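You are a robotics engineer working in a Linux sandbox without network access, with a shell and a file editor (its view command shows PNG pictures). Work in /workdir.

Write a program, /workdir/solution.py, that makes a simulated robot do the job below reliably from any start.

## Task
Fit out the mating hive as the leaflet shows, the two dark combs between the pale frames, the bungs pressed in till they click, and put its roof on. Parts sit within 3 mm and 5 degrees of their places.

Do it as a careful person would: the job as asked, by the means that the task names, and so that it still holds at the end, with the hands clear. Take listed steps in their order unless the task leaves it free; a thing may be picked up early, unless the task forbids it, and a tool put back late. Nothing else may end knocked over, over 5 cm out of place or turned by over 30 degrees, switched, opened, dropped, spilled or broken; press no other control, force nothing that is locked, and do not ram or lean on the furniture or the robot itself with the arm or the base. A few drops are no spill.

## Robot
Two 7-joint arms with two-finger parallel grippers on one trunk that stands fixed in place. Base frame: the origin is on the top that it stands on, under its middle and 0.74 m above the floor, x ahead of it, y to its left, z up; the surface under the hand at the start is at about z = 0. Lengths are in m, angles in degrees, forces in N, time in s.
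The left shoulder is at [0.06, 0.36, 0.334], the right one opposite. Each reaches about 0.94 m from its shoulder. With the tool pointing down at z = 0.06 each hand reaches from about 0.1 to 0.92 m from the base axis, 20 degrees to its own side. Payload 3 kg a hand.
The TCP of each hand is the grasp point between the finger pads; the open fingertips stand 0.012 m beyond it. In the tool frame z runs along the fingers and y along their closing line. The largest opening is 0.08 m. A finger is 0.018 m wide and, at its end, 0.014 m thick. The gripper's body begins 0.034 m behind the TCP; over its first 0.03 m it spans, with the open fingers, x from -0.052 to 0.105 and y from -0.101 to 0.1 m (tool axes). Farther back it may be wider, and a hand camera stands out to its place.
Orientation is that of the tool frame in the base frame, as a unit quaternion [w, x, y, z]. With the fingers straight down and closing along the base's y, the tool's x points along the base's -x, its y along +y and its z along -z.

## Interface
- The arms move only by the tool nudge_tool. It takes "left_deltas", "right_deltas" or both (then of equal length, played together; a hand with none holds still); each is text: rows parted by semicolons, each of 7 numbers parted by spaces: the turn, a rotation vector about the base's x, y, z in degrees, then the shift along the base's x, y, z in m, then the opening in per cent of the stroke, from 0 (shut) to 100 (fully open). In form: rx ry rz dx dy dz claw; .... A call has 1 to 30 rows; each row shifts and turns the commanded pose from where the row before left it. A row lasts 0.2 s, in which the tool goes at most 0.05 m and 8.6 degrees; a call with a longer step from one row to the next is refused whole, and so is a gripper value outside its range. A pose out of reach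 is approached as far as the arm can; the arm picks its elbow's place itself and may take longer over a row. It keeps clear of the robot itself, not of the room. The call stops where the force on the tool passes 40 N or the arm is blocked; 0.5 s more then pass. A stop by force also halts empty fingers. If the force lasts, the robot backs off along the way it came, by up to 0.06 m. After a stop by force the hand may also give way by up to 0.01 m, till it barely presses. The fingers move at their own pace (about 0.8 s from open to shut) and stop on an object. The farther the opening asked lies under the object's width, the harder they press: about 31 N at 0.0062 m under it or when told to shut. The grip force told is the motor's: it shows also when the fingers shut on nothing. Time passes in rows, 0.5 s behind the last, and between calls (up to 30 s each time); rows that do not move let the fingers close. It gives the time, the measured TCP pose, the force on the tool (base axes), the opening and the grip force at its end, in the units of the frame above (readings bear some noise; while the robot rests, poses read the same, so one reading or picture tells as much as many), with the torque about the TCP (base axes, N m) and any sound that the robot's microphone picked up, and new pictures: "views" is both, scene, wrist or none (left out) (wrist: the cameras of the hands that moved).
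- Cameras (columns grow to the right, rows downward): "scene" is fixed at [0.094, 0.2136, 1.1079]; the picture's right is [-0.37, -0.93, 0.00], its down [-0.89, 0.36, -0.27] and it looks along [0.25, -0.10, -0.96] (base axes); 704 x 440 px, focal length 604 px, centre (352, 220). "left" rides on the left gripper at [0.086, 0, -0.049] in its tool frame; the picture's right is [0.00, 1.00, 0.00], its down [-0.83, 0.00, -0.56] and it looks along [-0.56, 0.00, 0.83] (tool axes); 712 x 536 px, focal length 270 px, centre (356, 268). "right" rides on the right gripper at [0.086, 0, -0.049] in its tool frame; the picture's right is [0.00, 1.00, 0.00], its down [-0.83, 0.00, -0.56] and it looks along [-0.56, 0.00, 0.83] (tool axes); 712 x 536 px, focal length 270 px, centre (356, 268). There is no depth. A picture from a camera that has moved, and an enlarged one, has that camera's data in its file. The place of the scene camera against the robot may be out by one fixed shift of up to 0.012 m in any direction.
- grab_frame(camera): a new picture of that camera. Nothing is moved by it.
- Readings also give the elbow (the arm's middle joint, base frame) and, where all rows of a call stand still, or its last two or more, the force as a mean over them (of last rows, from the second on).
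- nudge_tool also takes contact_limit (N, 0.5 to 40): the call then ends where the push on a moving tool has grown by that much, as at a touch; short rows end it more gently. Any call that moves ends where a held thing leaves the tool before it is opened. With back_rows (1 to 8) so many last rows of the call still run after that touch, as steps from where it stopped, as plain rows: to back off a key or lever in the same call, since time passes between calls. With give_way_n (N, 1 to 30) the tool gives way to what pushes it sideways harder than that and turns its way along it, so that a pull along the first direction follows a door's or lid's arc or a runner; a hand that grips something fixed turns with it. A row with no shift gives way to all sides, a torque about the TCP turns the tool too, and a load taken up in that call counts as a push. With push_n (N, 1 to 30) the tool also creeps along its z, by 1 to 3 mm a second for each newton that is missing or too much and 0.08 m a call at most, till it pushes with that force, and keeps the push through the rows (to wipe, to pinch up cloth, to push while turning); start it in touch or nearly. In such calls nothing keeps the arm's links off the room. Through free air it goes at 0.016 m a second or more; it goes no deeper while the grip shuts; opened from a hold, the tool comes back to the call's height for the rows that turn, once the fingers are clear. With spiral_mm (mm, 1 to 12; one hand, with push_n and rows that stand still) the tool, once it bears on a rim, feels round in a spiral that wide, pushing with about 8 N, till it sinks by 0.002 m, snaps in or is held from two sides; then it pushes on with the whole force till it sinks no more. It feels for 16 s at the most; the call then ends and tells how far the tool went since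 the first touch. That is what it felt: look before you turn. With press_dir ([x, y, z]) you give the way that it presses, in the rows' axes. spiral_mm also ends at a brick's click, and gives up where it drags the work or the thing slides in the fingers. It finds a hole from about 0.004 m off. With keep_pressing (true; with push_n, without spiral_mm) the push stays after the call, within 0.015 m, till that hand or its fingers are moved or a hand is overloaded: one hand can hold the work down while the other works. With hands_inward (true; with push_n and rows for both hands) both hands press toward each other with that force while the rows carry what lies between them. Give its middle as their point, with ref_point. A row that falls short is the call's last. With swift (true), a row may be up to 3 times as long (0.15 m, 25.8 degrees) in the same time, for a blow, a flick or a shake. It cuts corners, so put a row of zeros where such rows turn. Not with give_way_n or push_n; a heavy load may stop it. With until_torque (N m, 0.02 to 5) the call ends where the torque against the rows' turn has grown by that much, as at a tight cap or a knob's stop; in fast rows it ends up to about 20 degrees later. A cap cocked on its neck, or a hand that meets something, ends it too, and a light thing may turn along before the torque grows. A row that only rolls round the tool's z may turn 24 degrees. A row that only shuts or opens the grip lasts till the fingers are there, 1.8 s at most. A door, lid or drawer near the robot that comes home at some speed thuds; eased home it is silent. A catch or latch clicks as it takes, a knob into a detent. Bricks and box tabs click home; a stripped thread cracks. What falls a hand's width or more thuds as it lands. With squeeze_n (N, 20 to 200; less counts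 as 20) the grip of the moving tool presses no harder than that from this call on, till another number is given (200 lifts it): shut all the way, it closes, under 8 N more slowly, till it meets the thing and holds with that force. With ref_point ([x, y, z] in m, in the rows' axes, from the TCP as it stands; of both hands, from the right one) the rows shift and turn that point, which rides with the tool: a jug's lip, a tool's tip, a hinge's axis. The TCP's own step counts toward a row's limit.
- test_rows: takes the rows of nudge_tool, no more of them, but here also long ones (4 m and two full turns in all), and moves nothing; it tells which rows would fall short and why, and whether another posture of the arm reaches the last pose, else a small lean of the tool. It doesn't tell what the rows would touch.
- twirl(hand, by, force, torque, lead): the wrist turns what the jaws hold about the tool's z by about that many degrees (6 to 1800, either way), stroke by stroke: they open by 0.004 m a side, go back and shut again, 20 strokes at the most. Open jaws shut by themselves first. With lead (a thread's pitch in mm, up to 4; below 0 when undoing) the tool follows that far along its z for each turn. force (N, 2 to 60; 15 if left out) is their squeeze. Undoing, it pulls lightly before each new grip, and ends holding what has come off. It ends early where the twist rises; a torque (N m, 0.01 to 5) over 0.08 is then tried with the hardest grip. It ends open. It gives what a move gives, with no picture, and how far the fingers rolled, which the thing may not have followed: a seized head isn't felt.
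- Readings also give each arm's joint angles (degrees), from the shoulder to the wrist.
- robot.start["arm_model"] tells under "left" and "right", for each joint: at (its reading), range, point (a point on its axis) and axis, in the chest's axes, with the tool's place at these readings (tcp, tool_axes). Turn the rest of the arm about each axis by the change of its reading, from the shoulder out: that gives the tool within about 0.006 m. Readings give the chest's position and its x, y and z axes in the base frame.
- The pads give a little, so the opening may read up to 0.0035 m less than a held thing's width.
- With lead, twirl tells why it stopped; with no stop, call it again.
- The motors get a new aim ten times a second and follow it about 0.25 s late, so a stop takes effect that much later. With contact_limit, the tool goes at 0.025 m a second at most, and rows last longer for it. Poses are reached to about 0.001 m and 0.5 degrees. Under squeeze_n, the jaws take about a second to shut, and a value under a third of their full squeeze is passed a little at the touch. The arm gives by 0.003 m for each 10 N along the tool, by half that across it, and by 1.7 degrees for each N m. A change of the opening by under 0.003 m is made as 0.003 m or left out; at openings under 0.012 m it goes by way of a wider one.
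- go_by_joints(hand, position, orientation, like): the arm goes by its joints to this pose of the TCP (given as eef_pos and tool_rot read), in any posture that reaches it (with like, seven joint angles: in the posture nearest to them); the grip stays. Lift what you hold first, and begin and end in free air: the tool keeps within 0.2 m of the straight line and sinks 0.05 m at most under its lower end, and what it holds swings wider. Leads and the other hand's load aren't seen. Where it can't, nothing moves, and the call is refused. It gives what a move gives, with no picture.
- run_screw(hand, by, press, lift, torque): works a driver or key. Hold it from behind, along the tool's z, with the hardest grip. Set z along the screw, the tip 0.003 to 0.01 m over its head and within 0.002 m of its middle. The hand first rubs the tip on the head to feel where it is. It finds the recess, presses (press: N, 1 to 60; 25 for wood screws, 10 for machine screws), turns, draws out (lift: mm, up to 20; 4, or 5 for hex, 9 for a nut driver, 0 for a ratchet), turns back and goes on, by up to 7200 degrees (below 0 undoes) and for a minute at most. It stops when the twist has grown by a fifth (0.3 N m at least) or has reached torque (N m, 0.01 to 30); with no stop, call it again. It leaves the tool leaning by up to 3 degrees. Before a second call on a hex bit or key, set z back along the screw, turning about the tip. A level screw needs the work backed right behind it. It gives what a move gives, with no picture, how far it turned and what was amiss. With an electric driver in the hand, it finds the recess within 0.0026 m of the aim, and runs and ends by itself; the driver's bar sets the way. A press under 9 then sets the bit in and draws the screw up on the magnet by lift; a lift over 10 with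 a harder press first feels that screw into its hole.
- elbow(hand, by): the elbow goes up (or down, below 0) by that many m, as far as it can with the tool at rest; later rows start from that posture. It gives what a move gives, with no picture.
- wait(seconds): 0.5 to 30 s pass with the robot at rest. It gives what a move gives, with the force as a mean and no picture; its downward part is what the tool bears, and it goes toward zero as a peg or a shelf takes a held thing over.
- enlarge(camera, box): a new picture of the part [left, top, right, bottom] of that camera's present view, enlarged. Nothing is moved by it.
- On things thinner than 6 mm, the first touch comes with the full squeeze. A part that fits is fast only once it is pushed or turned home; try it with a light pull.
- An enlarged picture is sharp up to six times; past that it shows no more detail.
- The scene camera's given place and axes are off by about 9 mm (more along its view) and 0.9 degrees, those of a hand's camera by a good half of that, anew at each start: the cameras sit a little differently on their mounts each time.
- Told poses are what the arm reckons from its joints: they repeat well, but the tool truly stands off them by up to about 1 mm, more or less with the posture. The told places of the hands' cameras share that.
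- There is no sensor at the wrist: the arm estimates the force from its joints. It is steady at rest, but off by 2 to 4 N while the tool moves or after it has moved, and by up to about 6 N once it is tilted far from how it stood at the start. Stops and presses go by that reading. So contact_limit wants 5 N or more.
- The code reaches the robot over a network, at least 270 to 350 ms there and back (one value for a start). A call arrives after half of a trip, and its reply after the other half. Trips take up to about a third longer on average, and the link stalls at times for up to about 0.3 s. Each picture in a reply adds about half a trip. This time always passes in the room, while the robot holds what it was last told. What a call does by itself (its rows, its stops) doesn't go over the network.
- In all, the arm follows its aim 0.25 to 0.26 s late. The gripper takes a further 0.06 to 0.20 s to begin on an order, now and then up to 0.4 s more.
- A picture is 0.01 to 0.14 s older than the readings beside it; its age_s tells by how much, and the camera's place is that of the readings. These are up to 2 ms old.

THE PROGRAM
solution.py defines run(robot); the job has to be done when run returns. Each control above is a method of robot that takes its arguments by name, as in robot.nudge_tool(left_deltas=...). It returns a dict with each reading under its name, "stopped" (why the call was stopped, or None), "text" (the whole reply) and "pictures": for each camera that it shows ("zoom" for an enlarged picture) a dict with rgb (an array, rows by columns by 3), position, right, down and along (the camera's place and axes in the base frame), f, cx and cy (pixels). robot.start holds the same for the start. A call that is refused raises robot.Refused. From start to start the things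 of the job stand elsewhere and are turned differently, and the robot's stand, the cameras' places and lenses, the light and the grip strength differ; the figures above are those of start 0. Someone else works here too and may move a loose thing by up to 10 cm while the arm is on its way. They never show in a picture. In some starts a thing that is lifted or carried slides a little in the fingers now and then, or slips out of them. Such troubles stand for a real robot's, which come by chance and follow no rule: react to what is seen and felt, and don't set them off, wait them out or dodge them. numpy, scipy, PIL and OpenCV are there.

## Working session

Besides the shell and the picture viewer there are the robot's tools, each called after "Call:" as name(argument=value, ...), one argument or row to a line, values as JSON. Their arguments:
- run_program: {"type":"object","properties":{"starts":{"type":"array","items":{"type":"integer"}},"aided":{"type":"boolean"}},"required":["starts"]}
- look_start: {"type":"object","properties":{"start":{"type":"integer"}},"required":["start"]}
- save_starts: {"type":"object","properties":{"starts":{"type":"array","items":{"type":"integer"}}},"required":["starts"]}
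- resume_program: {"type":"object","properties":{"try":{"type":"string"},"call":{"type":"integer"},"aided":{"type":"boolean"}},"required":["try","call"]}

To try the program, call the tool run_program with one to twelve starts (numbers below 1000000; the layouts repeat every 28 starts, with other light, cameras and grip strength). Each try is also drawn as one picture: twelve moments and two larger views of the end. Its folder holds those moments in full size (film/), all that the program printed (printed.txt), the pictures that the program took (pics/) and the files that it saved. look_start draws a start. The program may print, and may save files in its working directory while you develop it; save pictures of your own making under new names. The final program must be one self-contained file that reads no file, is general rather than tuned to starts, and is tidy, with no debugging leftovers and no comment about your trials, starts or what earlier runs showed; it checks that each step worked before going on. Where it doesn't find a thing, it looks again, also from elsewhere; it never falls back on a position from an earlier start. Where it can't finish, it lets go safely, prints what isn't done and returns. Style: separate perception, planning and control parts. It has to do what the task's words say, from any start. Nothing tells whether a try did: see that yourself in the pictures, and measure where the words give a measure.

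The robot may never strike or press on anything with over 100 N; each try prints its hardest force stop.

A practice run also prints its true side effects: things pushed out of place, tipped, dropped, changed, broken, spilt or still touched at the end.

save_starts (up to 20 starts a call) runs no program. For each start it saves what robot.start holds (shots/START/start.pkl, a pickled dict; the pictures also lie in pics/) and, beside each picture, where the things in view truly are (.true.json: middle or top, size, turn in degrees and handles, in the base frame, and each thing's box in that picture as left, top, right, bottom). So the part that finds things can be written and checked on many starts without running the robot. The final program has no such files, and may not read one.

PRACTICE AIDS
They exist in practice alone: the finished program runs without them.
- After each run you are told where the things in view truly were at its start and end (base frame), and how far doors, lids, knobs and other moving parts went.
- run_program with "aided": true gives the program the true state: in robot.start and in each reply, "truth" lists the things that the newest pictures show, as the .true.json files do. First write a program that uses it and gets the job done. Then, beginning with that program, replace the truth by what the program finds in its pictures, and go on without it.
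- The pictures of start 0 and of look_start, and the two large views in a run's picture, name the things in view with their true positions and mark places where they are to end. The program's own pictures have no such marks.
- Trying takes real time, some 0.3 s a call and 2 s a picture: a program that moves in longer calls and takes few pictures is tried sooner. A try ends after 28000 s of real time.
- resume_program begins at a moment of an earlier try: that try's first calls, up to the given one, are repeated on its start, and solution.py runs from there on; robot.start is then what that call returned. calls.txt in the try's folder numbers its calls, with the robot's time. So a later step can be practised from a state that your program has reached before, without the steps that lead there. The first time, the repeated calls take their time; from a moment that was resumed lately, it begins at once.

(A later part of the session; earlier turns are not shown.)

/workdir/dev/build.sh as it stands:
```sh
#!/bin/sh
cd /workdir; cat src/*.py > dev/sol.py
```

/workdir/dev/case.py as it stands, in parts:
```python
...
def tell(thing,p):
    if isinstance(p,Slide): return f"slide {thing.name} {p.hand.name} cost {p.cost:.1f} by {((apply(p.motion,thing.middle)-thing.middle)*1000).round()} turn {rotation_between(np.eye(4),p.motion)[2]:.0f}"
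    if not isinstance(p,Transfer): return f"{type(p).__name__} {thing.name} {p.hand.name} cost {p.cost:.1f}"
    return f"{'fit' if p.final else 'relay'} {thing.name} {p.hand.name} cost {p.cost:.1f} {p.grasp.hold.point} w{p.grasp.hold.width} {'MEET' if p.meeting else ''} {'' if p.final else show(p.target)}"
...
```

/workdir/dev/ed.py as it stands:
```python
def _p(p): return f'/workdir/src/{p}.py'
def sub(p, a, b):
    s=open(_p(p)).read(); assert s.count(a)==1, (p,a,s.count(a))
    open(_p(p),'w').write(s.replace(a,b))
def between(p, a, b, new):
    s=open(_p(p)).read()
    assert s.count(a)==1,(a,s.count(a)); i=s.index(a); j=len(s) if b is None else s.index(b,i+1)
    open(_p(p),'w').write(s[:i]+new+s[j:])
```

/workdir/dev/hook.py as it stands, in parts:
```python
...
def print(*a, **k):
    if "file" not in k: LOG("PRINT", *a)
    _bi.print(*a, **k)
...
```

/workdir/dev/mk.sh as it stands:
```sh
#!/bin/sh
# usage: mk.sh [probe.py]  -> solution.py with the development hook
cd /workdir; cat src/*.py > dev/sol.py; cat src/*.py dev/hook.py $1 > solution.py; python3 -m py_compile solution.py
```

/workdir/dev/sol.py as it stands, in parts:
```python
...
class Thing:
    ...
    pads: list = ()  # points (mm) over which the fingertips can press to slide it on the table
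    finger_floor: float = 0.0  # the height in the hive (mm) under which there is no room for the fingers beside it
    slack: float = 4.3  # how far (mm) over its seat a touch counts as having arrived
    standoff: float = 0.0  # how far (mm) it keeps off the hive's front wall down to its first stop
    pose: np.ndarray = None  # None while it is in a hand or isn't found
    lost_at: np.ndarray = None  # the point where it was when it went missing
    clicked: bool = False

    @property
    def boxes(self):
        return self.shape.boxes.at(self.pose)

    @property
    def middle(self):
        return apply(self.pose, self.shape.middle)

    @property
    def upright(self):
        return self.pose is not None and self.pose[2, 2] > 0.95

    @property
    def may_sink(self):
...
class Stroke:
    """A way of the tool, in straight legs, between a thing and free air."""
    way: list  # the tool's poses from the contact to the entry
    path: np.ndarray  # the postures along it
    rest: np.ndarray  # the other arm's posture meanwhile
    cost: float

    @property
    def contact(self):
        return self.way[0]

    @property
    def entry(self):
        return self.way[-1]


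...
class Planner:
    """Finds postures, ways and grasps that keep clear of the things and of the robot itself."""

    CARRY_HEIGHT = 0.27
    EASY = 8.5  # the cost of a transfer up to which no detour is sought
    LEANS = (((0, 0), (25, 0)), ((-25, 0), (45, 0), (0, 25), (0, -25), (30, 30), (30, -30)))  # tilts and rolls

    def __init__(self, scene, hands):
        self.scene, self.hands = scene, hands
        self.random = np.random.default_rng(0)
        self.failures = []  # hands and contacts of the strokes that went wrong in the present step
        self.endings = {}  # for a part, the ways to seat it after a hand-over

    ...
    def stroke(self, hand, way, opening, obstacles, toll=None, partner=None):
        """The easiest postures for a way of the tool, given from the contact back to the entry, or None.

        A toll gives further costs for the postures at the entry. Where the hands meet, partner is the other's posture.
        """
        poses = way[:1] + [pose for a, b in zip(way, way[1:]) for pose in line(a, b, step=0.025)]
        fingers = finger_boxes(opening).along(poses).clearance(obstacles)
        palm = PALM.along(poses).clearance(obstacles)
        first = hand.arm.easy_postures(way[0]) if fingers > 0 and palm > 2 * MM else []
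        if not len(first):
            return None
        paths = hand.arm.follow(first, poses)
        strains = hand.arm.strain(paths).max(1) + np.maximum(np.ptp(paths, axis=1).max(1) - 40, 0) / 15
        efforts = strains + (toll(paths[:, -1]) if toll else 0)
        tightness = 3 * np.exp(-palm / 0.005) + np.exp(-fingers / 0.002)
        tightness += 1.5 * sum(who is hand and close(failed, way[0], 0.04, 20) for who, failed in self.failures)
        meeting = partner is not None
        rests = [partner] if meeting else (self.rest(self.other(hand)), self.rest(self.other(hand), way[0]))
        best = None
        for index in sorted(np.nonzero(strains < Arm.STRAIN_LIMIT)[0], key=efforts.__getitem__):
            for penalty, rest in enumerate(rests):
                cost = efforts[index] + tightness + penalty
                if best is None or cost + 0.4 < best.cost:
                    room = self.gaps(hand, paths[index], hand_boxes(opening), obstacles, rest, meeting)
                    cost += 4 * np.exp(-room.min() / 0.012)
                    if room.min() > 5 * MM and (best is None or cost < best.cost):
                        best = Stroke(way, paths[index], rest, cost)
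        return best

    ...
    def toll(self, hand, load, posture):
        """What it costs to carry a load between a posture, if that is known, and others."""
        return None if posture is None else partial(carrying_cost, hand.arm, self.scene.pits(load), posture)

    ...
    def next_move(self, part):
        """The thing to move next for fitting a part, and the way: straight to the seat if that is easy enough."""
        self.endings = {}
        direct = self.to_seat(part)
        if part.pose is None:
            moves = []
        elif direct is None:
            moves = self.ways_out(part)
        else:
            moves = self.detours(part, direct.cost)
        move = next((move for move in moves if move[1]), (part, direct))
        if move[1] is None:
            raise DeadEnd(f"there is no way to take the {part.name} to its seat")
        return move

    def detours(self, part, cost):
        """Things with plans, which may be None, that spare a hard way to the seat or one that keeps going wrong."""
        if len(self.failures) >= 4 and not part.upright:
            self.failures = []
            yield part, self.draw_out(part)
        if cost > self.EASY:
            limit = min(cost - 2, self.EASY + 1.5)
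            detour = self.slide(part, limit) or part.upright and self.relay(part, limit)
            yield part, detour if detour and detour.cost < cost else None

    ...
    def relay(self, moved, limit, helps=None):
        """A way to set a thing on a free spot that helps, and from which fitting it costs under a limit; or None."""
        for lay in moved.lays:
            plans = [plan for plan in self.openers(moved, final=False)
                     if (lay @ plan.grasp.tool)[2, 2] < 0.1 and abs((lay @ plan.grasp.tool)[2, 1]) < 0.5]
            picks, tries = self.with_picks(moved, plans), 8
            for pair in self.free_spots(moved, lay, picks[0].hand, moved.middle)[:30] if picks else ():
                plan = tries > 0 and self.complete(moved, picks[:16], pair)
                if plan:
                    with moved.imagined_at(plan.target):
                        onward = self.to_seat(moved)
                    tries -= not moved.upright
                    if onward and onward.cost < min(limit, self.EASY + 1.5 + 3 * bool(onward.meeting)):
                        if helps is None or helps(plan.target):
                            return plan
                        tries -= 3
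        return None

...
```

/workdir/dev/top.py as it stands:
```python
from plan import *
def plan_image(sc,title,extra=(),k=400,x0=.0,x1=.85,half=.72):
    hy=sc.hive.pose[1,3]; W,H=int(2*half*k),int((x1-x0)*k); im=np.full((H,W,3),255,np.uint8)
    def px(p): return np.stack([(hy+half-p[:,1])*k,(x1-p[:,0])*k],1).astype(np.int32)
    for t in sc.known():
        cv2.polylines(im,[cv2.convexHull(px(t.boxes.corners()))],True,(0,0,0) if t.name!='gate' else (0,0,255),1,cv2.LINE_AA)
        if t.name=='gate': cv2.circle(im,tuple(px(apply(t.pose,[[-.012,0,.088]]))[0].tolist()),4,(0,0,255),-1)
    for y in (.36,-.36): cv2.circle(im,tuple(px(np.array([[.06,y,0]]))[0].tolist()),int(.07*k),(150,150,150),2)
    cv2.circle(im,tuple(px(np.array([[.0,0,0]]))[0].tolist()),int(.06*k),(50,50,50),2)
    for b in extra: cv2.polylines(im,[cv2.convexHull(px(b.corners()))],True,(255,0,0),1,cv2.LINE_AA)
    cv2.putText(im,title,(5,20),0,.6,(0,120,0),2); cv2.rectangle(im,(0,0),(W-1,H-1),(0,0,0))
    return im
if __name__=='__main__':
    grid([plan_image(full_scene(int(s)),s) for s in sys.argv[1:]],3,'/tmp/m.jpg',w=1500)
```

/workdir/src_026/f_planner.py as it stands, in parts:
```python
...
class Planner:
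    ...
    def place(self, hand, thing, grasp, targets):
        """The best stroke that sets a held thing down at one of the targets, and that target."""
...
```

```bash
cd /workdir; cat src/d_detect.py
```

```text
class Search:
    """Looks for one shape in some views, by its colours first and then by its edges."""

    def __init__(self, shape, views, screens):
        self.shape, self.views, self.screens = shape, views, screens
        self.ranges = [view.cast(screens)[0] for view in views]

    def colour_scores(self, poses):
        """For each pose, how well the shape's colours are there and its main colour is not all round it."""
        rest, (around, one, two) = self.shape.resting(poses[0]), self.shape.surround
        kinds = np.r_[rest.materials, [""] * len(around)]
        materials = np.where(kinds == "", self.shape.material, kinds)
        rotations, places = poses[:, :3, :3], poses[:, None, :3, 3]
        world = np.vstack([rest.points, around]) @ rotations.transpose(0, 2, 1) + places
        sums, counts = np.zeros((2,) + world.shape[:2])
        for view, ranges in zip(self.views, self.ranges):
            eyes, pixels = (view.eye - places) @ rotations, view.project(world)
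            facing = (unit(eyes - rest.points) * rest.normals).sum(2) > 0.15
            outline = (((eyes - around) * one).sum(2) > 0) != (((eyes - around) * two).sum(2) > 0)
            likeness, lead = view.suits(pixels.transpose(1, 0, 2), materials).T, view.lead(world, pixels, ranges)
            explained = lead < np.where(kinds == "", 1.0, 0.02)
            weights = np.hstack([facing, outline]) * (lead > 0) * (1 - likeness * explained)
            sums += weights * np.abs(likeness - (kinds == ""))
            counts += weights
        means = {kind: (sums[:, kinds == kind].sum(1) + 1.5) / (counts[:, kinds == kind].sum(1) + 4.0)
                 for kind in set(kinds)}
        return means.pop("") * np.mean(list(means.values()), axis=0)

    def _seeds(self, rest, low, high, step):
        """Poses on a grid, wherever there is room and the views show the colour of the shape's middle."""
        mark = apply(rest.pose, rest.mark)
        spots = np.dstack(np.meshgrid(*(np.arange(a, b, step) for a, b in zip(low, high)), mark[2]))
        votes, voters = np.zeros((2,) + spots.shape[:2])
        for view, ranges in zip(self.views, self.ranges):
            pixels = view.project(spots)
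            seen = view.lead(spots, pixels, ranges) > 0.02
            votes += seen * cv2.dilate(sample(view.likeness(rest.mark_material), pixels) * seen, np.ones((3, 3))) / 255
            voters += seen
        spots = spots[votes > 0.5 * np.maximum(voters, 1)]
        spots = spots[~self.screens.hide(np.array([0, 0, 100.0]), spots * [1, 1, 0] + [0, 0, 0.03])]
        turns = [turn("z", yaw) @ shift(*-mark) @ rest.pose for yaw in range(0, 360 // self.shape.symmetry, 15)]
        poses = np.tile(turns, (len(spots), 1, 1))
        poses[:, :3, 3] += np.repeat(spots, len(turns), axis=0)
        return poses

    def _climb(self, pose, step):
        """The pose near a seed whose colours suit best, and its score."""
        random, middle = np.random.default_rng(0), apply(pose, self.shape.middle)
        for width in (1.0, 0.6, 0.3):
            twists = width * random.standard_normal((50, 3)) * (step, step, np.radians(7))
            twists[0] = 0
            moves = np.tile(np.eye(4), (len(twists), 1, 1))
            moves[:, :3, :3], moves[:, :2, 3] = about("z", twists[:, 2]), twists[:, :2]
            poses = shift(*middle) @ moves @ shift(*-middle) @ pose
            scores = self.colour_scores(poses)
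            pose = poses[scores.argmax()]
        return pose, scores.max()

    def _peaks(self, poses, scores, count):
        """The best of some poses that lie well apart from each other and not inside another thing."""
        ends = np.array(self.shape.extent) @ poses[:, :3, :3].transpose(0, 2, 1) + poses[:, None, :3, 3]
        radius = max(0.02, 0.15 * np.linalg.norm(np.ptp(self.shape.extent, axis=0)))
        left, peaks = np.array(scores), []
        while len(peaks) < count and left.max() > max(0.2, 0.6 * scores[peaks].max(initial=0)):
            index = left.argmax()
            free = self.shape.bulk.at(poses[index]).clearance(self.screens) > -15 * MM
            left[np.linalg.norm(ends - ends[index], axis=2).max(1) < (radius if free else radius / 2)] = 0
            peaks += [index] * int(free)
        return peaks

    def settle(self, pose, sigma):
        """Fit the edges from a pose and rate the result by edges and colours."""
        fit = fit_edges(self.shape, pose, self.views, self.screens, upright_frame(self.shape, pose), sigma)
        if self.screens.distance(apply(fit.pose, [self.shape.middle]))[0] > 0:
            fit.colour = self.colour_scores(fit.pose[None])[0]
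        return fit

    def best(self, low, high, sigma):
        """The best fit of the shape, lying as it can, with its middle in a rectangle of the table."""
        step = np.clip(np.median(np.ptp(self.shape.extent, axis=0)) / 12, 7 * MM, 20 * MM)
        leads, best = [], Fit(np.eye(4))
        for seeds in filter(len, (self._seeds(rest, low, high, step) for rest in self.shape.rests)):
            scores = np.concatenate([self.colour_scores(seeds[i:i + 1000]) for i in range(0, len(seeds), 1000)])
            leads += [self._climb(seeds[index], step) for index in self._peaks(seeds, scores, 8)]
        for index in self._peaks(*columns(leads), 6) if leads else ():
            pose, score = leads[index]
            for wider in (1, 2.5) if score > 0.7 * best.colour * best.sure else ():
                fit = self.settle(pose, np.array(sigma) * [wider, wider, 1, 1, 1, wider])
                best = max(best, fit, key=Fit.rank)
                if fit.support > 0.8 or best.support > 0.8:
                    break
        return best


class FreeSearch:
    """Looks for a shape that may lie in any way, where its colours show and the known things don't explain them."""

    FLIPS = Rotation.create_group("O").as_matrix()

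    def __init__(self, thing, views, scene):
        self.shape, self.views, self.screens = thing.shape, views, scene.screens([thing])
        self.random, self.solids = np.random.default_rng(0), scene.solids([thing])
        self.size = np.linalg.norm(np.ptp(self.shape.extent, axis=0))
        self.edges = KDTree(np.vstack([apply(other.pose, other.shape.edges[0]) for other in scene.known([thing])]))
        materials, self.kinds = np.unique(self.shape.skin.materials, return_inverse=True)
        (boxes, paints), self.ranges, self.gains = scene.paint([thing]), [], []
        if scene.leaflet.pose is not None:
            boxes = Boxes.join([boxes, scene.leaflet.boxes])
        for view in views:
            ranges, met = view.cast(boxes)
            likeness = {name: cv2.blur(view.likeness(name), (3, 3))[::3, ::3] / 255 for name in {*materials, *paints}}
            explained = np.where((met < 0) | (met >= len(paints)), 1.0, 0.3)
            for name in set(paints):
                painted = np.isin(met, np.nonzero(np.array(paints) == name)).astype(np.uint8)
                explained = np.maximum(explained, cv2.dilate(painted, np.ones((3, 3))) * likeness[name])
            self.ranges.append(ranges)
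            self.gains.append(np.dstack([likeness[name] - explained for name in materials]))

    def _tally(self, poses):
        """For each pose, the share of the views that it fills, and how much better than before it explains that."""
        skin, rotations, places = self.shape.skin, poses[:, :3, :3], poses[:, None, :3, 3]
        world = skin.points @ rotations.transpose(0, 2, 1) + places
        filled, gained = 1e-9, -0.3 * len(self.views) * np.clip(-world[..., 2] / 0.01, 0, 1).sum(1)
        for view, ranges, gains in zip(self.views, self.ranges, self.gains):
            eyes, pixels = ((view.eye - places) @ rotations)[:, 0] - self.shape.middle, view.project(world)
            weights = np.maximum(unit(eyes) @ skin.normals.T, 0) * skin.exposed(unit(eyes))
            nearness = 0.12 / np.maximum((eyes ** 2).sum(1, keepdims=True), 0.08)
            weights *= (view.lead(world, pixels, ranges) > -3 * MM) * nearness
            filled = filled + weights.sum(1)
            gained = gained + (weights * gains[(*view.cells(pixels), self.kinds)]).sum(1)
        return filled, gained

    def scores(self, poses):
        return self._tally(poses)[1]

    def _placed(self, rotations, points, pivots):
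        """The poses that put pivots of the shape at points."""
        poses = np.tile(np.eye(4), (len(rotations), 1, 1))
        poses[:, :3, :3], poses[:, :3, 3] = rotations, points - (rotations @ pivots[..., None])[..., 0]
        return poses

    def _seeds(self, low, high, count=5000):
        """Poses of any turn through the points at which most views show something new in the shape's colours."""
        spots = np.stack(np.meshgrid(*(np.arange(a, b, 0.009) for a, b in zip((*low, 0.005), (*high, 0.2)))), axis=-1)
        spots, votes, voters = spots.reshape(-1, 3), 0.0, 1.0
        for view, ranges, gains in zip(self.views, self.ranges, self.gains):
            pixels = view.project(spots)
            seen = view.lead(spots, pixels, ranges) > 0
            votes, voters = votes + seen * gains.max(2)[view.cells(pixels)], voters + seen
        spots = spots[np.argsort(-votes / voters)[:int(10 + 0.3 * (self.size / 0.009) ** 2)]]
        pivots = (self.random.choice(self.shape.skin.points, count) + self.shape.middle) / 2
        rotations = Rotation.from_quat(self.random.standard_normal((count, 4))).as_matrix()
        return self._placed(rotations, self.random.choice(spots, count), pivots)

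    def _best_of(self, poses, count):
        scores = np.concatenate([self.scores(poses[i:i + 1000]) for i in range(0, len(poses), 1000)])
        return poses[np.argsort(-scores)[:count]]

    def _climb(self, poses, widths, brood=24):
        """Each pose moved on by random steps, of so many degrees and as far at its ends, that raise its score."""
        for width in np.radians(widths):
            steps = width * self.random.standard_normal((2, len(poses), brood, 3)) * (np.arange(brood) > 0)[:, None]
            turns, shifts = (steps * self.random.uniform(0.2, 1, (2, len(poses), brood, 1))).reshape(2, -1, 3)
            parents = np.repeat(poses, brood, axis=0)
            middles = parents[:, :3] @ np.r_[self.shape.middle, 1] + shifts * (0.25 * self.size + 0.005)
            rotations = Rotation.from_rotvec(turns).as_matrix() @ parents[:, :3, :3]
            young = self._placed(rotations, middles, self.shape.middle)
            poses = young[self.scores(young).reshape(-1, brood).argmax(1) + brood * np.arange(len(poses))]
        return poses

    def settle(self, pose, sigma):
        fit = fit_edges(self.shape, pose, self.views, self.screens, upright_frame(self.shape, pose), sigma)
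        filled, gained = self._tally(fit.pose[None])
        fit.colour = gained[0] / filled[0]
        return fit

    def _laid(self, pose):
        """A pose tipped onto each of the shape's six sides, on the table."""
        tips = [Rotation.align_vectors(Z, up)[0].as_matrix() for up in np.vstack([pose[:3, :3].T, -pose[:3, :3].T])]
        poses = self._placed(tips @ pose[:3, :3], apply(pose, self.shape.middle), self.shape.middle)
        return [raised(laid, -self.shape.screens.at(laid).corners()[:, 2].min()) for laid in poses]

    def _stands_alone(self, pose):
        """Whether the shape neither reaches into a known thing nor borrows most of its edges from one."""
        borrowed = self.edges.query(apply(pose, self.shape.edges[0]))[0] < 4.5 * MM
        return borrowed.mean() < 0.5 and self.solids.distance(apply(pose, self.shape.skin.points)).min() > -5 * MM

    def best(self, low, high, seats, sigma):
        """The best fit of the shape over a rectangle of the table or in one of its seats, or None."""
        poses = self._climb(self._best_of(self._seeds(low, high), 50), (30, 25, 20, 15))
        poses = self._climb(self._best_of(poses, 12), (20, 15, 10, 7, 5))
        flipped = [self._placed(pose[:3, :3] @ self.FLIPS, apply(pose, self.shape.middle), self.shape.middle)
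                   for pose in self._best_of(poses, 2)]
        poses = self._climb(self._best_of(np.vstack([poses, *flipped]), 24), (15, 10, 7, 5, 4, 3, 2))
        poses = self._best_of(poses, 12)
        scores = self.scores(poses)
        fits = [self.settle(pose, sigma) for pose in poses[scores >= min(0.6 * scores[0], scores[0])]]
        for variants in (self._laid, self.shape.half_turns):
            fits += [self.settle(pose, sigma) for pose in variants(max(fits, key=lambda fit: fit.detail).pose)]
        fits = [fit for fit in fits if fit.support > 0.68 and fit.colour > 0.12 and self._stands_alone(fit.pose)]
        fits += [fit for fit in (self.settle(seat, sigma) for seat in seats) if fit.support > 0.8]
        return max((fit for fit in fits if fit.count >= 40), key=lambda fit: fit.detail, default=None)


def right_way_round(shape, fit, settle):
    """A fit, or that of the shape turned by a half turn if this explains clearly more of the picture."""
    rivals = [rival for rival in map(settle, shape.half_turns(fit.pose)) if rival.support > 0.75]
    return max([fit, *rivals], key=lambda option: option.merit * (1.06 if option is fit else 1))


class Watch:
    """Keeps the scene in step with what the pictures show."""

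    # How far a pose may be off, in mm along and degrees about x, y and z.
    LYING = (3, 3, 1, 0.3, 0.3, 2)
    STANDING = (3, 3, 3, 1.5, 1.5, 2)
    STEADY = (1.5, 1.5, 1, 0.15, 0.15, 0.3)
    NUDGED = ((6, 6, 1, 0.15, 0.15, 3), (12, 12, 1, 0.15, 0.15, 4))
    HELD = ((2, 0.5, 2, 0.6, 3, 0.6), (8, 0.7, 8, 1, 12, 1), (14, 1.5, 14, 3, 16, 3))
    LOOSE = ((4, 4, 4, 3, 3, 3), (8, 8, 8, 8, 8, 8))

    def __init__(self, scene):
        self.scene = scene

    def _search(self, thing, views):
        riders = self.scene.fitted if thing is self.scene.hive else []
        return Search(thing.shape, views, self.scene.screens([thing, *riders]))

    def first_sight_of_hive(self, views):
        """Find the hive before the cameras are aligned, when each view has to stand alone."""
        fits = [self._search(self.scene.hive, [view]).best((0.15, -0.6), (0.7, 0.6), (6, 6, 3, 0.5, 0.5, 3))
                for view in views]
        best = max(fits, key=lambda fit: fit.quality)
        if best.clear and best.quality > 0.2:
            self.scene.hive.pose, self.scene.centre = best.pose, best.pose[:3, 3] * [1, 1, 0]

    def find(self, thing, views, near=None):
        """Search for a thing all over the table, or near a point. Its pose is None if it isn't seen."""
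        scene = self.scene
        low, high = scene.work_area() if near is None else (near[:2] - 0.22, near[:2] + 0.22)
        fit = self._search(thing, views).best(low, high, self.LYING)
        pose = fit.pose if fit.sure else None
        if thing.lost_at is not None and thing in scene.parts and len(views) > 1:
            seats = [scene.hive.pose @ twin.seat for twin in scene.twins(thing)]
            fallen = FreeSearch(thing, views, scene).best(low, high, seats, self.LOOSE[0])
            if fallen and (pose is None or fit.detail < 0.85 * fallen.detail):
                pose = fallen.pose
        scene.set_pose(thing, pose)

    def _settle(self, search, thing):
        lying = thing.shape.is_at_rest(thing.pose) and thing.pose[2, 3] < 5 * MM
        return search.settle(thing.pose, self.LYING if lying else self.STANDING)

    def follow(self, thing, view):
        """Measure a thing anew, searching round its place if it may have left. Returns whether it is seen."""
        search, middle = self._search(thing, [view]), thing.middle[:2]
        fit = self._settle(search, thing)
        if not thing.shape.is_at_rest(thing.pose):
            fit = right_way_round(thing.shape, fit, lambda pose: search.settle(pose, self.STANDING))
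        seen = fit.sharp or fit.sure or fit.support > 0.7 and fit.count >= 60 or fit.clear and fit.colour > 0.75
        if not fit.sharp:
            rival = search.best(middle - 0.14, middle + 0.14, self.LYING)
            if rival.sure and (not seen or rival.support > fit.support + 0.1):
                fit, seen = rival, True
        self.scene.set_pose(thing, thing.shape.turned_like(fit.pose, thing.pose) if seen else None)
        return seen

    def notice_changes(self, views, skip=()):
        """Search anew for the things that are in plain view but not at their places. Returns those."""
        gone = []
        for thing in self.scene.known([*skip, *self.scene.fitted]):
            found_again = thing.lost_at is not None and np.linalg.norm(thing.middle - thing.lost_at) < 5 * MM
            fit = self._settle(self._search(thing, views), thing)
            if fit.count > 0.15 * len(thing.shape.edges[0]) and max(fit.support, fit.colour) < 0.45 and not found_again:
                gone.append(thing)
        for thing in gone:
            thing.lose()
        for thing in gone:
            if thing is not self.scene.leaflet:  # too little of it shows from near by
                self.find(thing, views, thing.lost_at)
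        return gone

    def steady_pose(self, thing, view, screens):
        """The pose of a thing that should stand still as this view shows it, or as known if it is hidden; or None."""
        screens, frame = Boxes.join([screens, self.scene.screens([thing])]), upright_frame(thing.shape, thing.pose)
        fit = fit_edges(thing.shape, thing.pose, [view], screens, frame, self.STEADY)
        if fit.count < 20:
            return thing.pose
        for sigma in self.NUDGED:
            if fit.support < 0.75:
                nudged = fit_edges(thing.shape, thing.pose, [view], screens, frame, sigma)
                fit = nudged if nudged.sharp and nudged.count >= 60 else fit
        if thing is self.scene.hive and fit.sharp and fit.count >= 100 and not close(fit.pose, thing.pose, 3 * MM, 1):
            self.scene.set_pose(thing, fit.pose)
        return fit.pose if fit.clear else None

    def free_pose(self, shape, guesses, view, frame, sigmas, skip=()):
        """The pose of a thing in a hand or in the hive, tried from some guesses with growing freedom, or None."""
        best, screens = Fit(guesses[0]), self.scene.screens(skip)
        for sigma in sigmas:
            fit = max((fit_edges(shape, guess, [view], screens, frame, sigma) for guess in guesses),
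                      key=lambda fit: fit.support)
            best = fit if fit.support > best.support + 0.08 and (fit.merit > best.merit or not best.clear) else best
            if best.support > 0.8:
                break
        return best.pose if best.clear else None

    def offered_pose(self, thing, guess, view):
        """The pose of a thing that the other hand holds out, or None. One that fell may be the other way round."""
        def settle(pose, sigma=self.LOOSE[0]):
            return fit_edges(thing.shape, pose, [view], self.scene.screens(), upright_frame(thing.shape, pose), sigma)

        fit = settle(guess, (2, 2, 2, 1, 1, 1))
        fit = fit if fit.support > 0.8 else max(fit, settle(guess), key=lambda f: f.support)
        fit = fit if thing.lost_at is None else right_way_round(thing.shape, fit, settle)
        return fit.pose if fit.clear else None
```

```bash
cd /workdir; sed -n '100,400p' runs/038_start235/log.txt | grep -E "PRINT|best|free|LIES|PLAN|changes" | cut -c1-170 | head -40; grep -m2 "best LEAFLET" runs/038_start235/log.txt
```

```text
PRINT gate: the gate slipped out of the right hand
  best GATE sup=0.00 col=0.00 n=0 [0. 0. 0.] [0. 0. 0.] 0.4s
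  free GATE none 4.5s
  best GATE sup=0.61 col=0.51 n=410 [747.3 -47.8   1.4] [  0.08 -75.91   2.06] 2.9s
  free GATE none 6.2s
  best GATE sup=0.00 col=0.00 n=0 [0. 0. 0.] [0. 0. 0.] 3.8s
  free GATE none 7.9s
  best GATE sup=0.52 col=0.50 n=253 [774.9 -48.    1.7] [  0.11 -75.91   1.94] 4.5s
  free GATE none 10.2s
  best GATE sup=0.52 col=0.50 n=253 [774.9 -48.    1.7] [  0.11 -75.91   1.94] 4.7s
  free GATE none 9.7s
  best GATE sup=0.59 col=0.57 n=636 [743.9 -47.8   1.5] [  0.07 -75.92   2.21] 5.6s
  free GATE none 12.3s
  best GATE sup=0.56 col=0.52 n=781 [745.  -51.    1.8] [  0.03 -75.93  -1.24] 6.1s
  free GATE sup=0.76 col=0.62 n=356 [771.3 -48.1   6.7] [-84.19  82.61  95.86] mid [721.27 -48.15   7.4 ] 12.6s
LIES gate #93 mid [721. -48.   7.] up [-0.99 -0.13  0.01]
PRINT gate: there is no way to take the gate to its seat
  best GATE sup=0.57 col=0.52 n=392 [744.1 -49.5   1.9] [  0.06 -75.92   1.61] 4.2s
  free GATE none 5.0s
  best GATE sup=0.00 col=0.00 n=0 [0. 0. 0.] [0. 0. 0.] 3.2s
  free GATE none 6.8s
  best GATE sup=0.00 col=0.00 n=0 [0. 0. 0.] [0. 0. 0.] 3.8s
  free GATE sup=0.69 col=0.50 n=238 [686.1 -51.9  17.6] [ -38.52  -87.92 -142.3 ] mid [736.1  -52.64  18.97] 8.1s
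LIES gate #107 mid [736. -53.  21.] up [ 1.   -0.02  0.03]
PRINT gate: there is no way to take the gate to its seat
  best GATE sup=0.70 col=0.50 n=369 [746.9 -48.6   1.9] [  0.07 -75.92   3.3 ] 4.9s
  free GATE none 5.2s
PRINT gate: there is no way to take the gate to its seat
PRINT Stopped: Trouble('the gate could not be fitted')
PRINT Not done: gate, excluder, feeder, first comb, second comb, first pale frame, second pale frame, crown board, first bung, second bung, roof.
  best LEAFLET sup=0.74 col=0.79 n=538 [644.2 133.5   1.8] [ 0.22 33.16 -0.06] 3.1s
```

```bash
cd /workdir; (dev/py fake.py 5 > /tmp/fake5.txt 2>&1 &) ; sleep 570; cat /tmp/fake5.txt
```

```text
0 66s go=43 OK | 
1 68s go=38 OK | 
2 44s go=39 OK | 
3 61s go=38 OK | 
4 94s go=42 OK | 
5 245s go=46 OK | 
6 53s go=37 OK | 
7 62s go=42 OK | 
8 74s go=42 OK | 
9 109s go=48 OK | 
10 95s go=51 OK | 
11 57s go=41 OK | 
12 39s go=37 OK | 
```

```bash
cd /workdir; pgrep -af fake.py; cat /tmp/fake5.txt; diff -q src src_038
```

```text
0 66s go=43 OK | 
1 68s go=38 OK | 
2 44s go=39 OK | 
3 61s go=38 OK | 
4 94s go=42 OK | 
5 245s go=46 OK | 
6 53s go=37 OK | 
7 62s go=42 OK | 
8 74s go=42 OK | 
9 109s go=48 OK | 
10 95s go=51 OK | 
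11 57s go=41 OK | 
12 39s go=37 OK | 
13 55s go=37 OK | 
14 93s go=44 OK | 
15 59s go=43 OK | 
16 90s go=42 OK | 
17 43s go=35 OK | 
18 59s go=39 OK | 
19 55s go=43 OK | 
20 50s go=42 OK | 
21 56s go=40 OK | 
22 79s go=50 OK | 
23 59s go=38 OK | 
24 49s go=43 OK | 
25 37s go=35 OK | 
26 40s go=40 OK | 
27 121s go=51 OK | 
Files src/a_geometry.py and src_038/a_geometry.py differ
Files src/b_things.py and src_038/b_things.py differ
Files src/f_planner.py and src_038/f_planner.py differ
Files src/g_control.py and src_038/g_control.py differ
Files src/h_job.py and src_038/h_job.py differ
```

```bash
cd /workdir; cat > dev/plog.py <<'EOF'
# plog.py SEED layouts: the planner's moves that are slow, costly or not straight to the seat
from case import *
import fake
_nm=Planner.next_move
def nm(self,part):
    t0=time.time(); r=_nm(self,part); t=time.time()-t0
    if t>6 or isinstance(r[1],Slide) or not r[1].final or r[1].cost>6.5: print(tell(*r)[:60],f"{t:.0f}s")
    return r
Planner.next_move=nm
if __name__=='__main__':
    from multiprocessing import Pool
    for r in Pool(2).imap(fake.one,[(int(s),int(sys.argv[1])) for s in sys.argv[2:]]): print(r,flush=True)
EOF
dev/py plog.py 5 5 27 9 10 22 14
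```

```text
5 227s go=46 fit gate right cost 4.0 (0, 0, 50) w60 MEET  7s | relay feeder right cost 6.5 (0, 0, 100) w63  [ 480. -500.    18s | fit feeder right cost 9.3 (0, 0, 100) w12   137s | slide crown board right cost 8.0 by [ 125. -217.    0.] turn 11s | fit first bung right cost 4.1 (0, 0, 15) w34   12s | slide roof left cost 0.7 by [15. 26.  0.] turn 0 6s | OK | 
27 131s go=51 slide gate right cost 4.5 by [26. 97.  0.] turn 0 5s | relay feeder right cost 2.8 (0, 0, 100) w12  [640. 110.   0. 79s | fit feeder left cost 6.7 (0, 0, 100) w12   7s | fit crown board right cost 7.4 (0, 0, 16) w14   1s | OK | 
9 96s go=48 relay feeder left cost 3.2 (0, 0, 100) w12  [440. 350.   0.] 27s | slide gate right cost 1.8 by [-53. -53.   0.] turn 0 8s | fit feeder left cost 7.2 (0, 0, 100) w12   7s | slide crown board right cost 5.5 by [  49. -184.    0.] turn 7s | fit crown board right cost 6.8 (0, 0, 16) w14   1s | fit second bung left cost 2.3 (0, 0, 15) w34   6s | OK | 
10 100s go=51 slide gate right cost 2.2 by [26. 97.  0.] turn 0 9s | relay feeder right cost 3.1 (0, 0, 100) w12  [200.  30.   0. 31s | fit feeder left cost 6.6 (0, 0, 100) w12   6s | fit first bung left cost 3.6 (0, 0, 15) w34   12s | OK | 
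22 84s go=50 slide gate right cost 2.6 by [-43.  25.   0.] turn 0 13s | fit feeder left cost 7.0 (0, 0, 100) w12   3s | relay crown board right cost 8.9 (0, 0, 16) w14  [ 200. -690 10s | fit crown board right cost 6.6 (0, 0, 16) w14   1s | fit first bung left cost 3.6 (0, 0, 15) w34   10s | fit second bung left cost 2.9 (0, 0, 15) w34   10s | OK | 
14 89s go=44 slide gate right cost 1.4 by [97. 26.  0.] turn 0 27s | relay feeder left cost 2.0 (0, 0, 100) w63  [480. -50.   0.] 8s | slide crown board right cost 7.1 by [  -0. -250.    0.] turn 9s | fit first bung right cost 2.9 (0, 0, 15) w34   7s | fit second bung right cost 4.5 (0, 0, 15) w34   7s | OK | 
```

```bash
cd /workdir; cat > dev/e1.py <<'EOF'
from ed import *
sub('f_planner', '''    rest: np.ndarray  # the other arm's posture meanwhile
    cost: float
''', '''    rest: np.ndarray  # the other arm's posture meanwhile
    cost: float
    toll: float  # the share of the cost that is for carrying a load to the entry
''')
sub('f_planner', '''        efforts = strains + (toll(paths[:, -1]) if toll else 0)
''', '''        tolls = toll(paths[:, -1]) if toll else 0 * strains
''')
sub('f_planner', "key=efforts.__getitem__):", "key=lambda i: strains[i] + tolls[i]):")
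sub('f_planner', "cost = efforts[index] + tightness + penalty", "cost = strains[index] + tolls[index] + tightness + penalty")
sub('f_planner', "best = Stroke(way, paths[index], rest, cost)", "best = Stroke(way, paths[index], rest, cost, tolls[index])")
sub('f_planner', '''    @property
    def outset(self):''', '''    @property
    def difficulty(self):
        return self.cost - self.place.toll

    @property
    def outset(self):''')
sub('f_planner', "EASY = 8.5  # the cost of a transfer", "EASY = 7.0  # the difficulty of a transfer")
sub('f_planner', "moves = self.detours(part, direct.cost)", "moves = self.detours(part, direct.difficulty)")
sub('f_planner', '''    def detours(self, part, cost):''', '''    def detours(self, part, difficulty):''')
sub('f_planner', '''        if cost > self.EASY:
            limit = min(cost - 2, self.EASY + 1.5)''', '''        if difficulty > self.EASY:
            limit = min(difficulty - 2, self.EASY + 1.5)''')
sub('f_planner', "detour.cost < cost else None", "detour.cost < difficulty else None")
sub('f_planner', "onward and onward.cost < min(", "onward and onward.difficulty < min(")
EOF
dev/py e1.py; sh dev/build.sh; dev/py plog.py 5 5 27 9 10 22 14 4 1
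```

```text
5 214s go=46 fit gate right cost 4.0 (0, 0, 50) w60 MEET  8s | relay feeder right cost 6.5 (0, 0, 100) w63  [ 480. -500.    16s | fit feeder right cost 9.3 (0, 0, 100) w12   135s | slide crown board right cost 8.0 by [ 125. -217.    0.] turn 8s | fit first bung right cost 4.1 (0, 0, 15) w34   10s | slide roof left cost 0.7 by [15. 26.  0.] turn 0 6s | OK | 
27 171s go=45 slide gate right cost 4.5 by [26. 97.  0.] turn 0 5s | fit feeder left cost 8.7 (0, 0, 100) w12   126s | fit crown board right cost 7.4 (0, 0, 16) w14   0s | OK | 
9 84s go=48 relay feeder left cost 3.2 (0, 0, 100) w12  [440. 350.   0.] 25s | slide gate right cost 1.8 by [-53. -53.   0.] turn 0 6s | fit feeder left cost 7.2 (0, 0, 100) w12   5s | slide crown board right cost 5.5 by [  49. -184.    0.] turn 7s | fit crown board right cost 6.8 (0, 0, 16) w14   1s | OK | 
10 53s go=45 slide gate right cost 2.2 by [26. 97.  0.] turn 0 7s | fit feeder left cost 8.7 (0, 0, 100) w12   3s | fit first bung left cost 3.6 (0, 0, 15) w34   10s | OK | 
22 68s go=50 slide gate right cost 2.6 by [-43.  25.   0.] turn 0 14s | fit feeder left cost 7.0 (0, 0, 100) w12   2s | relay crown board right cost 8.9 (0, 0, 16) w14  [ 200. -690 11s | fit crown board right cost 6.6 (0, 0, 16) w14   0s | fit first bung left cost 3.6 (0, 0, 15) w34   6s | fit second bung left cost 2.9 (0, 0, 15) w34   8s | OK | 
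14 96s go=44 slide gate right cost 1.4 by [97. 26.  0.] turn 0 27s | fit gate right cost 2.8 (0, 0, 50) w60 MEET  7s | relay feeder left cost 2.0 (0, 0, 100) w63  [480. -50.   0.] 13s | slide crown board right cost 7.1 by [  -0. -250.    0.] turn 7s | fit second bung right cost 4.5 (0, 0, 15) w34   6s | OK | 
4 99s go=42 slide gate right cost 0.9 by [-50.   0.   0.] turn 0 11s | fit gate right cost 3.7 (0, 0, 50) w60 MEET  11s | relay feeder left cost 3.5 (0, 0, 100) w63  [400. 460.   0.] 19s | fit crown board right cost 12.3 (0, 0, 16) w14   14s | fit second bung right cost 2.5 (0, 0, 15) w34   7s | OK | 
1 71s go=38 slide gate left cost 1.7 by [ 48. -13.   0.] turn 0 19s | relay feeder left cost 6.1 (65, 0, 100) w3  [240. 680.   0.] 10s | OK | 
```

```bash
cd /workdir; sh dev/mk.sh; rm -rf src_039; cp -r src src_039; cat dev/sum.sh
```

```text
#!/bin/sh
# usage: sum.sh RUNNO -> odd events per start
cd /workdir; for d in runs/$1_start*; do python3 - $d <<'P'
import re,sys,numpy as np
d=sys.argv[1]; part=''; out=[]; n=''
for l in open(d+'/log.txt'):
    if l.startswith('===='): part=l.split('(')[0][5:].strip()
    if l.startswith('#'): n=l.split()[0]
    if l.startswith('PRINT') and 'fitted out' not in l: out.append(f"{n} {l[6:].strip()[:70]}")
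    if '40 N' in l: out.append(f"{n} 40N in {part}")
    if 'thud' in l or 'REFUSED' in l: out.append(f"{n} {'thud' if 'thud' in l else 'refused'} {part}")
    m=re.search(r'fit (\w+) s=(2|8) sup=([\d.]+) n=(\d+) d=\[(.*?)\] r=\[(.*?)\]',l)
    if m and float(m[3])>.75 and np.linalg.norm(np.array(m[5].split(),float))>4: out.append(f"{n} slid {m[1]} {np.array(m[5].split(),float).round()}")
    if l.startswith('STEP insert'): k=0
    if 'TOUCH' in l and "8.0}" in l:
        k+=1
        if k==2: out.append(f"{n} snag {part}")
print(d[-9:],' | '.join(out)[:700])
P
done
```

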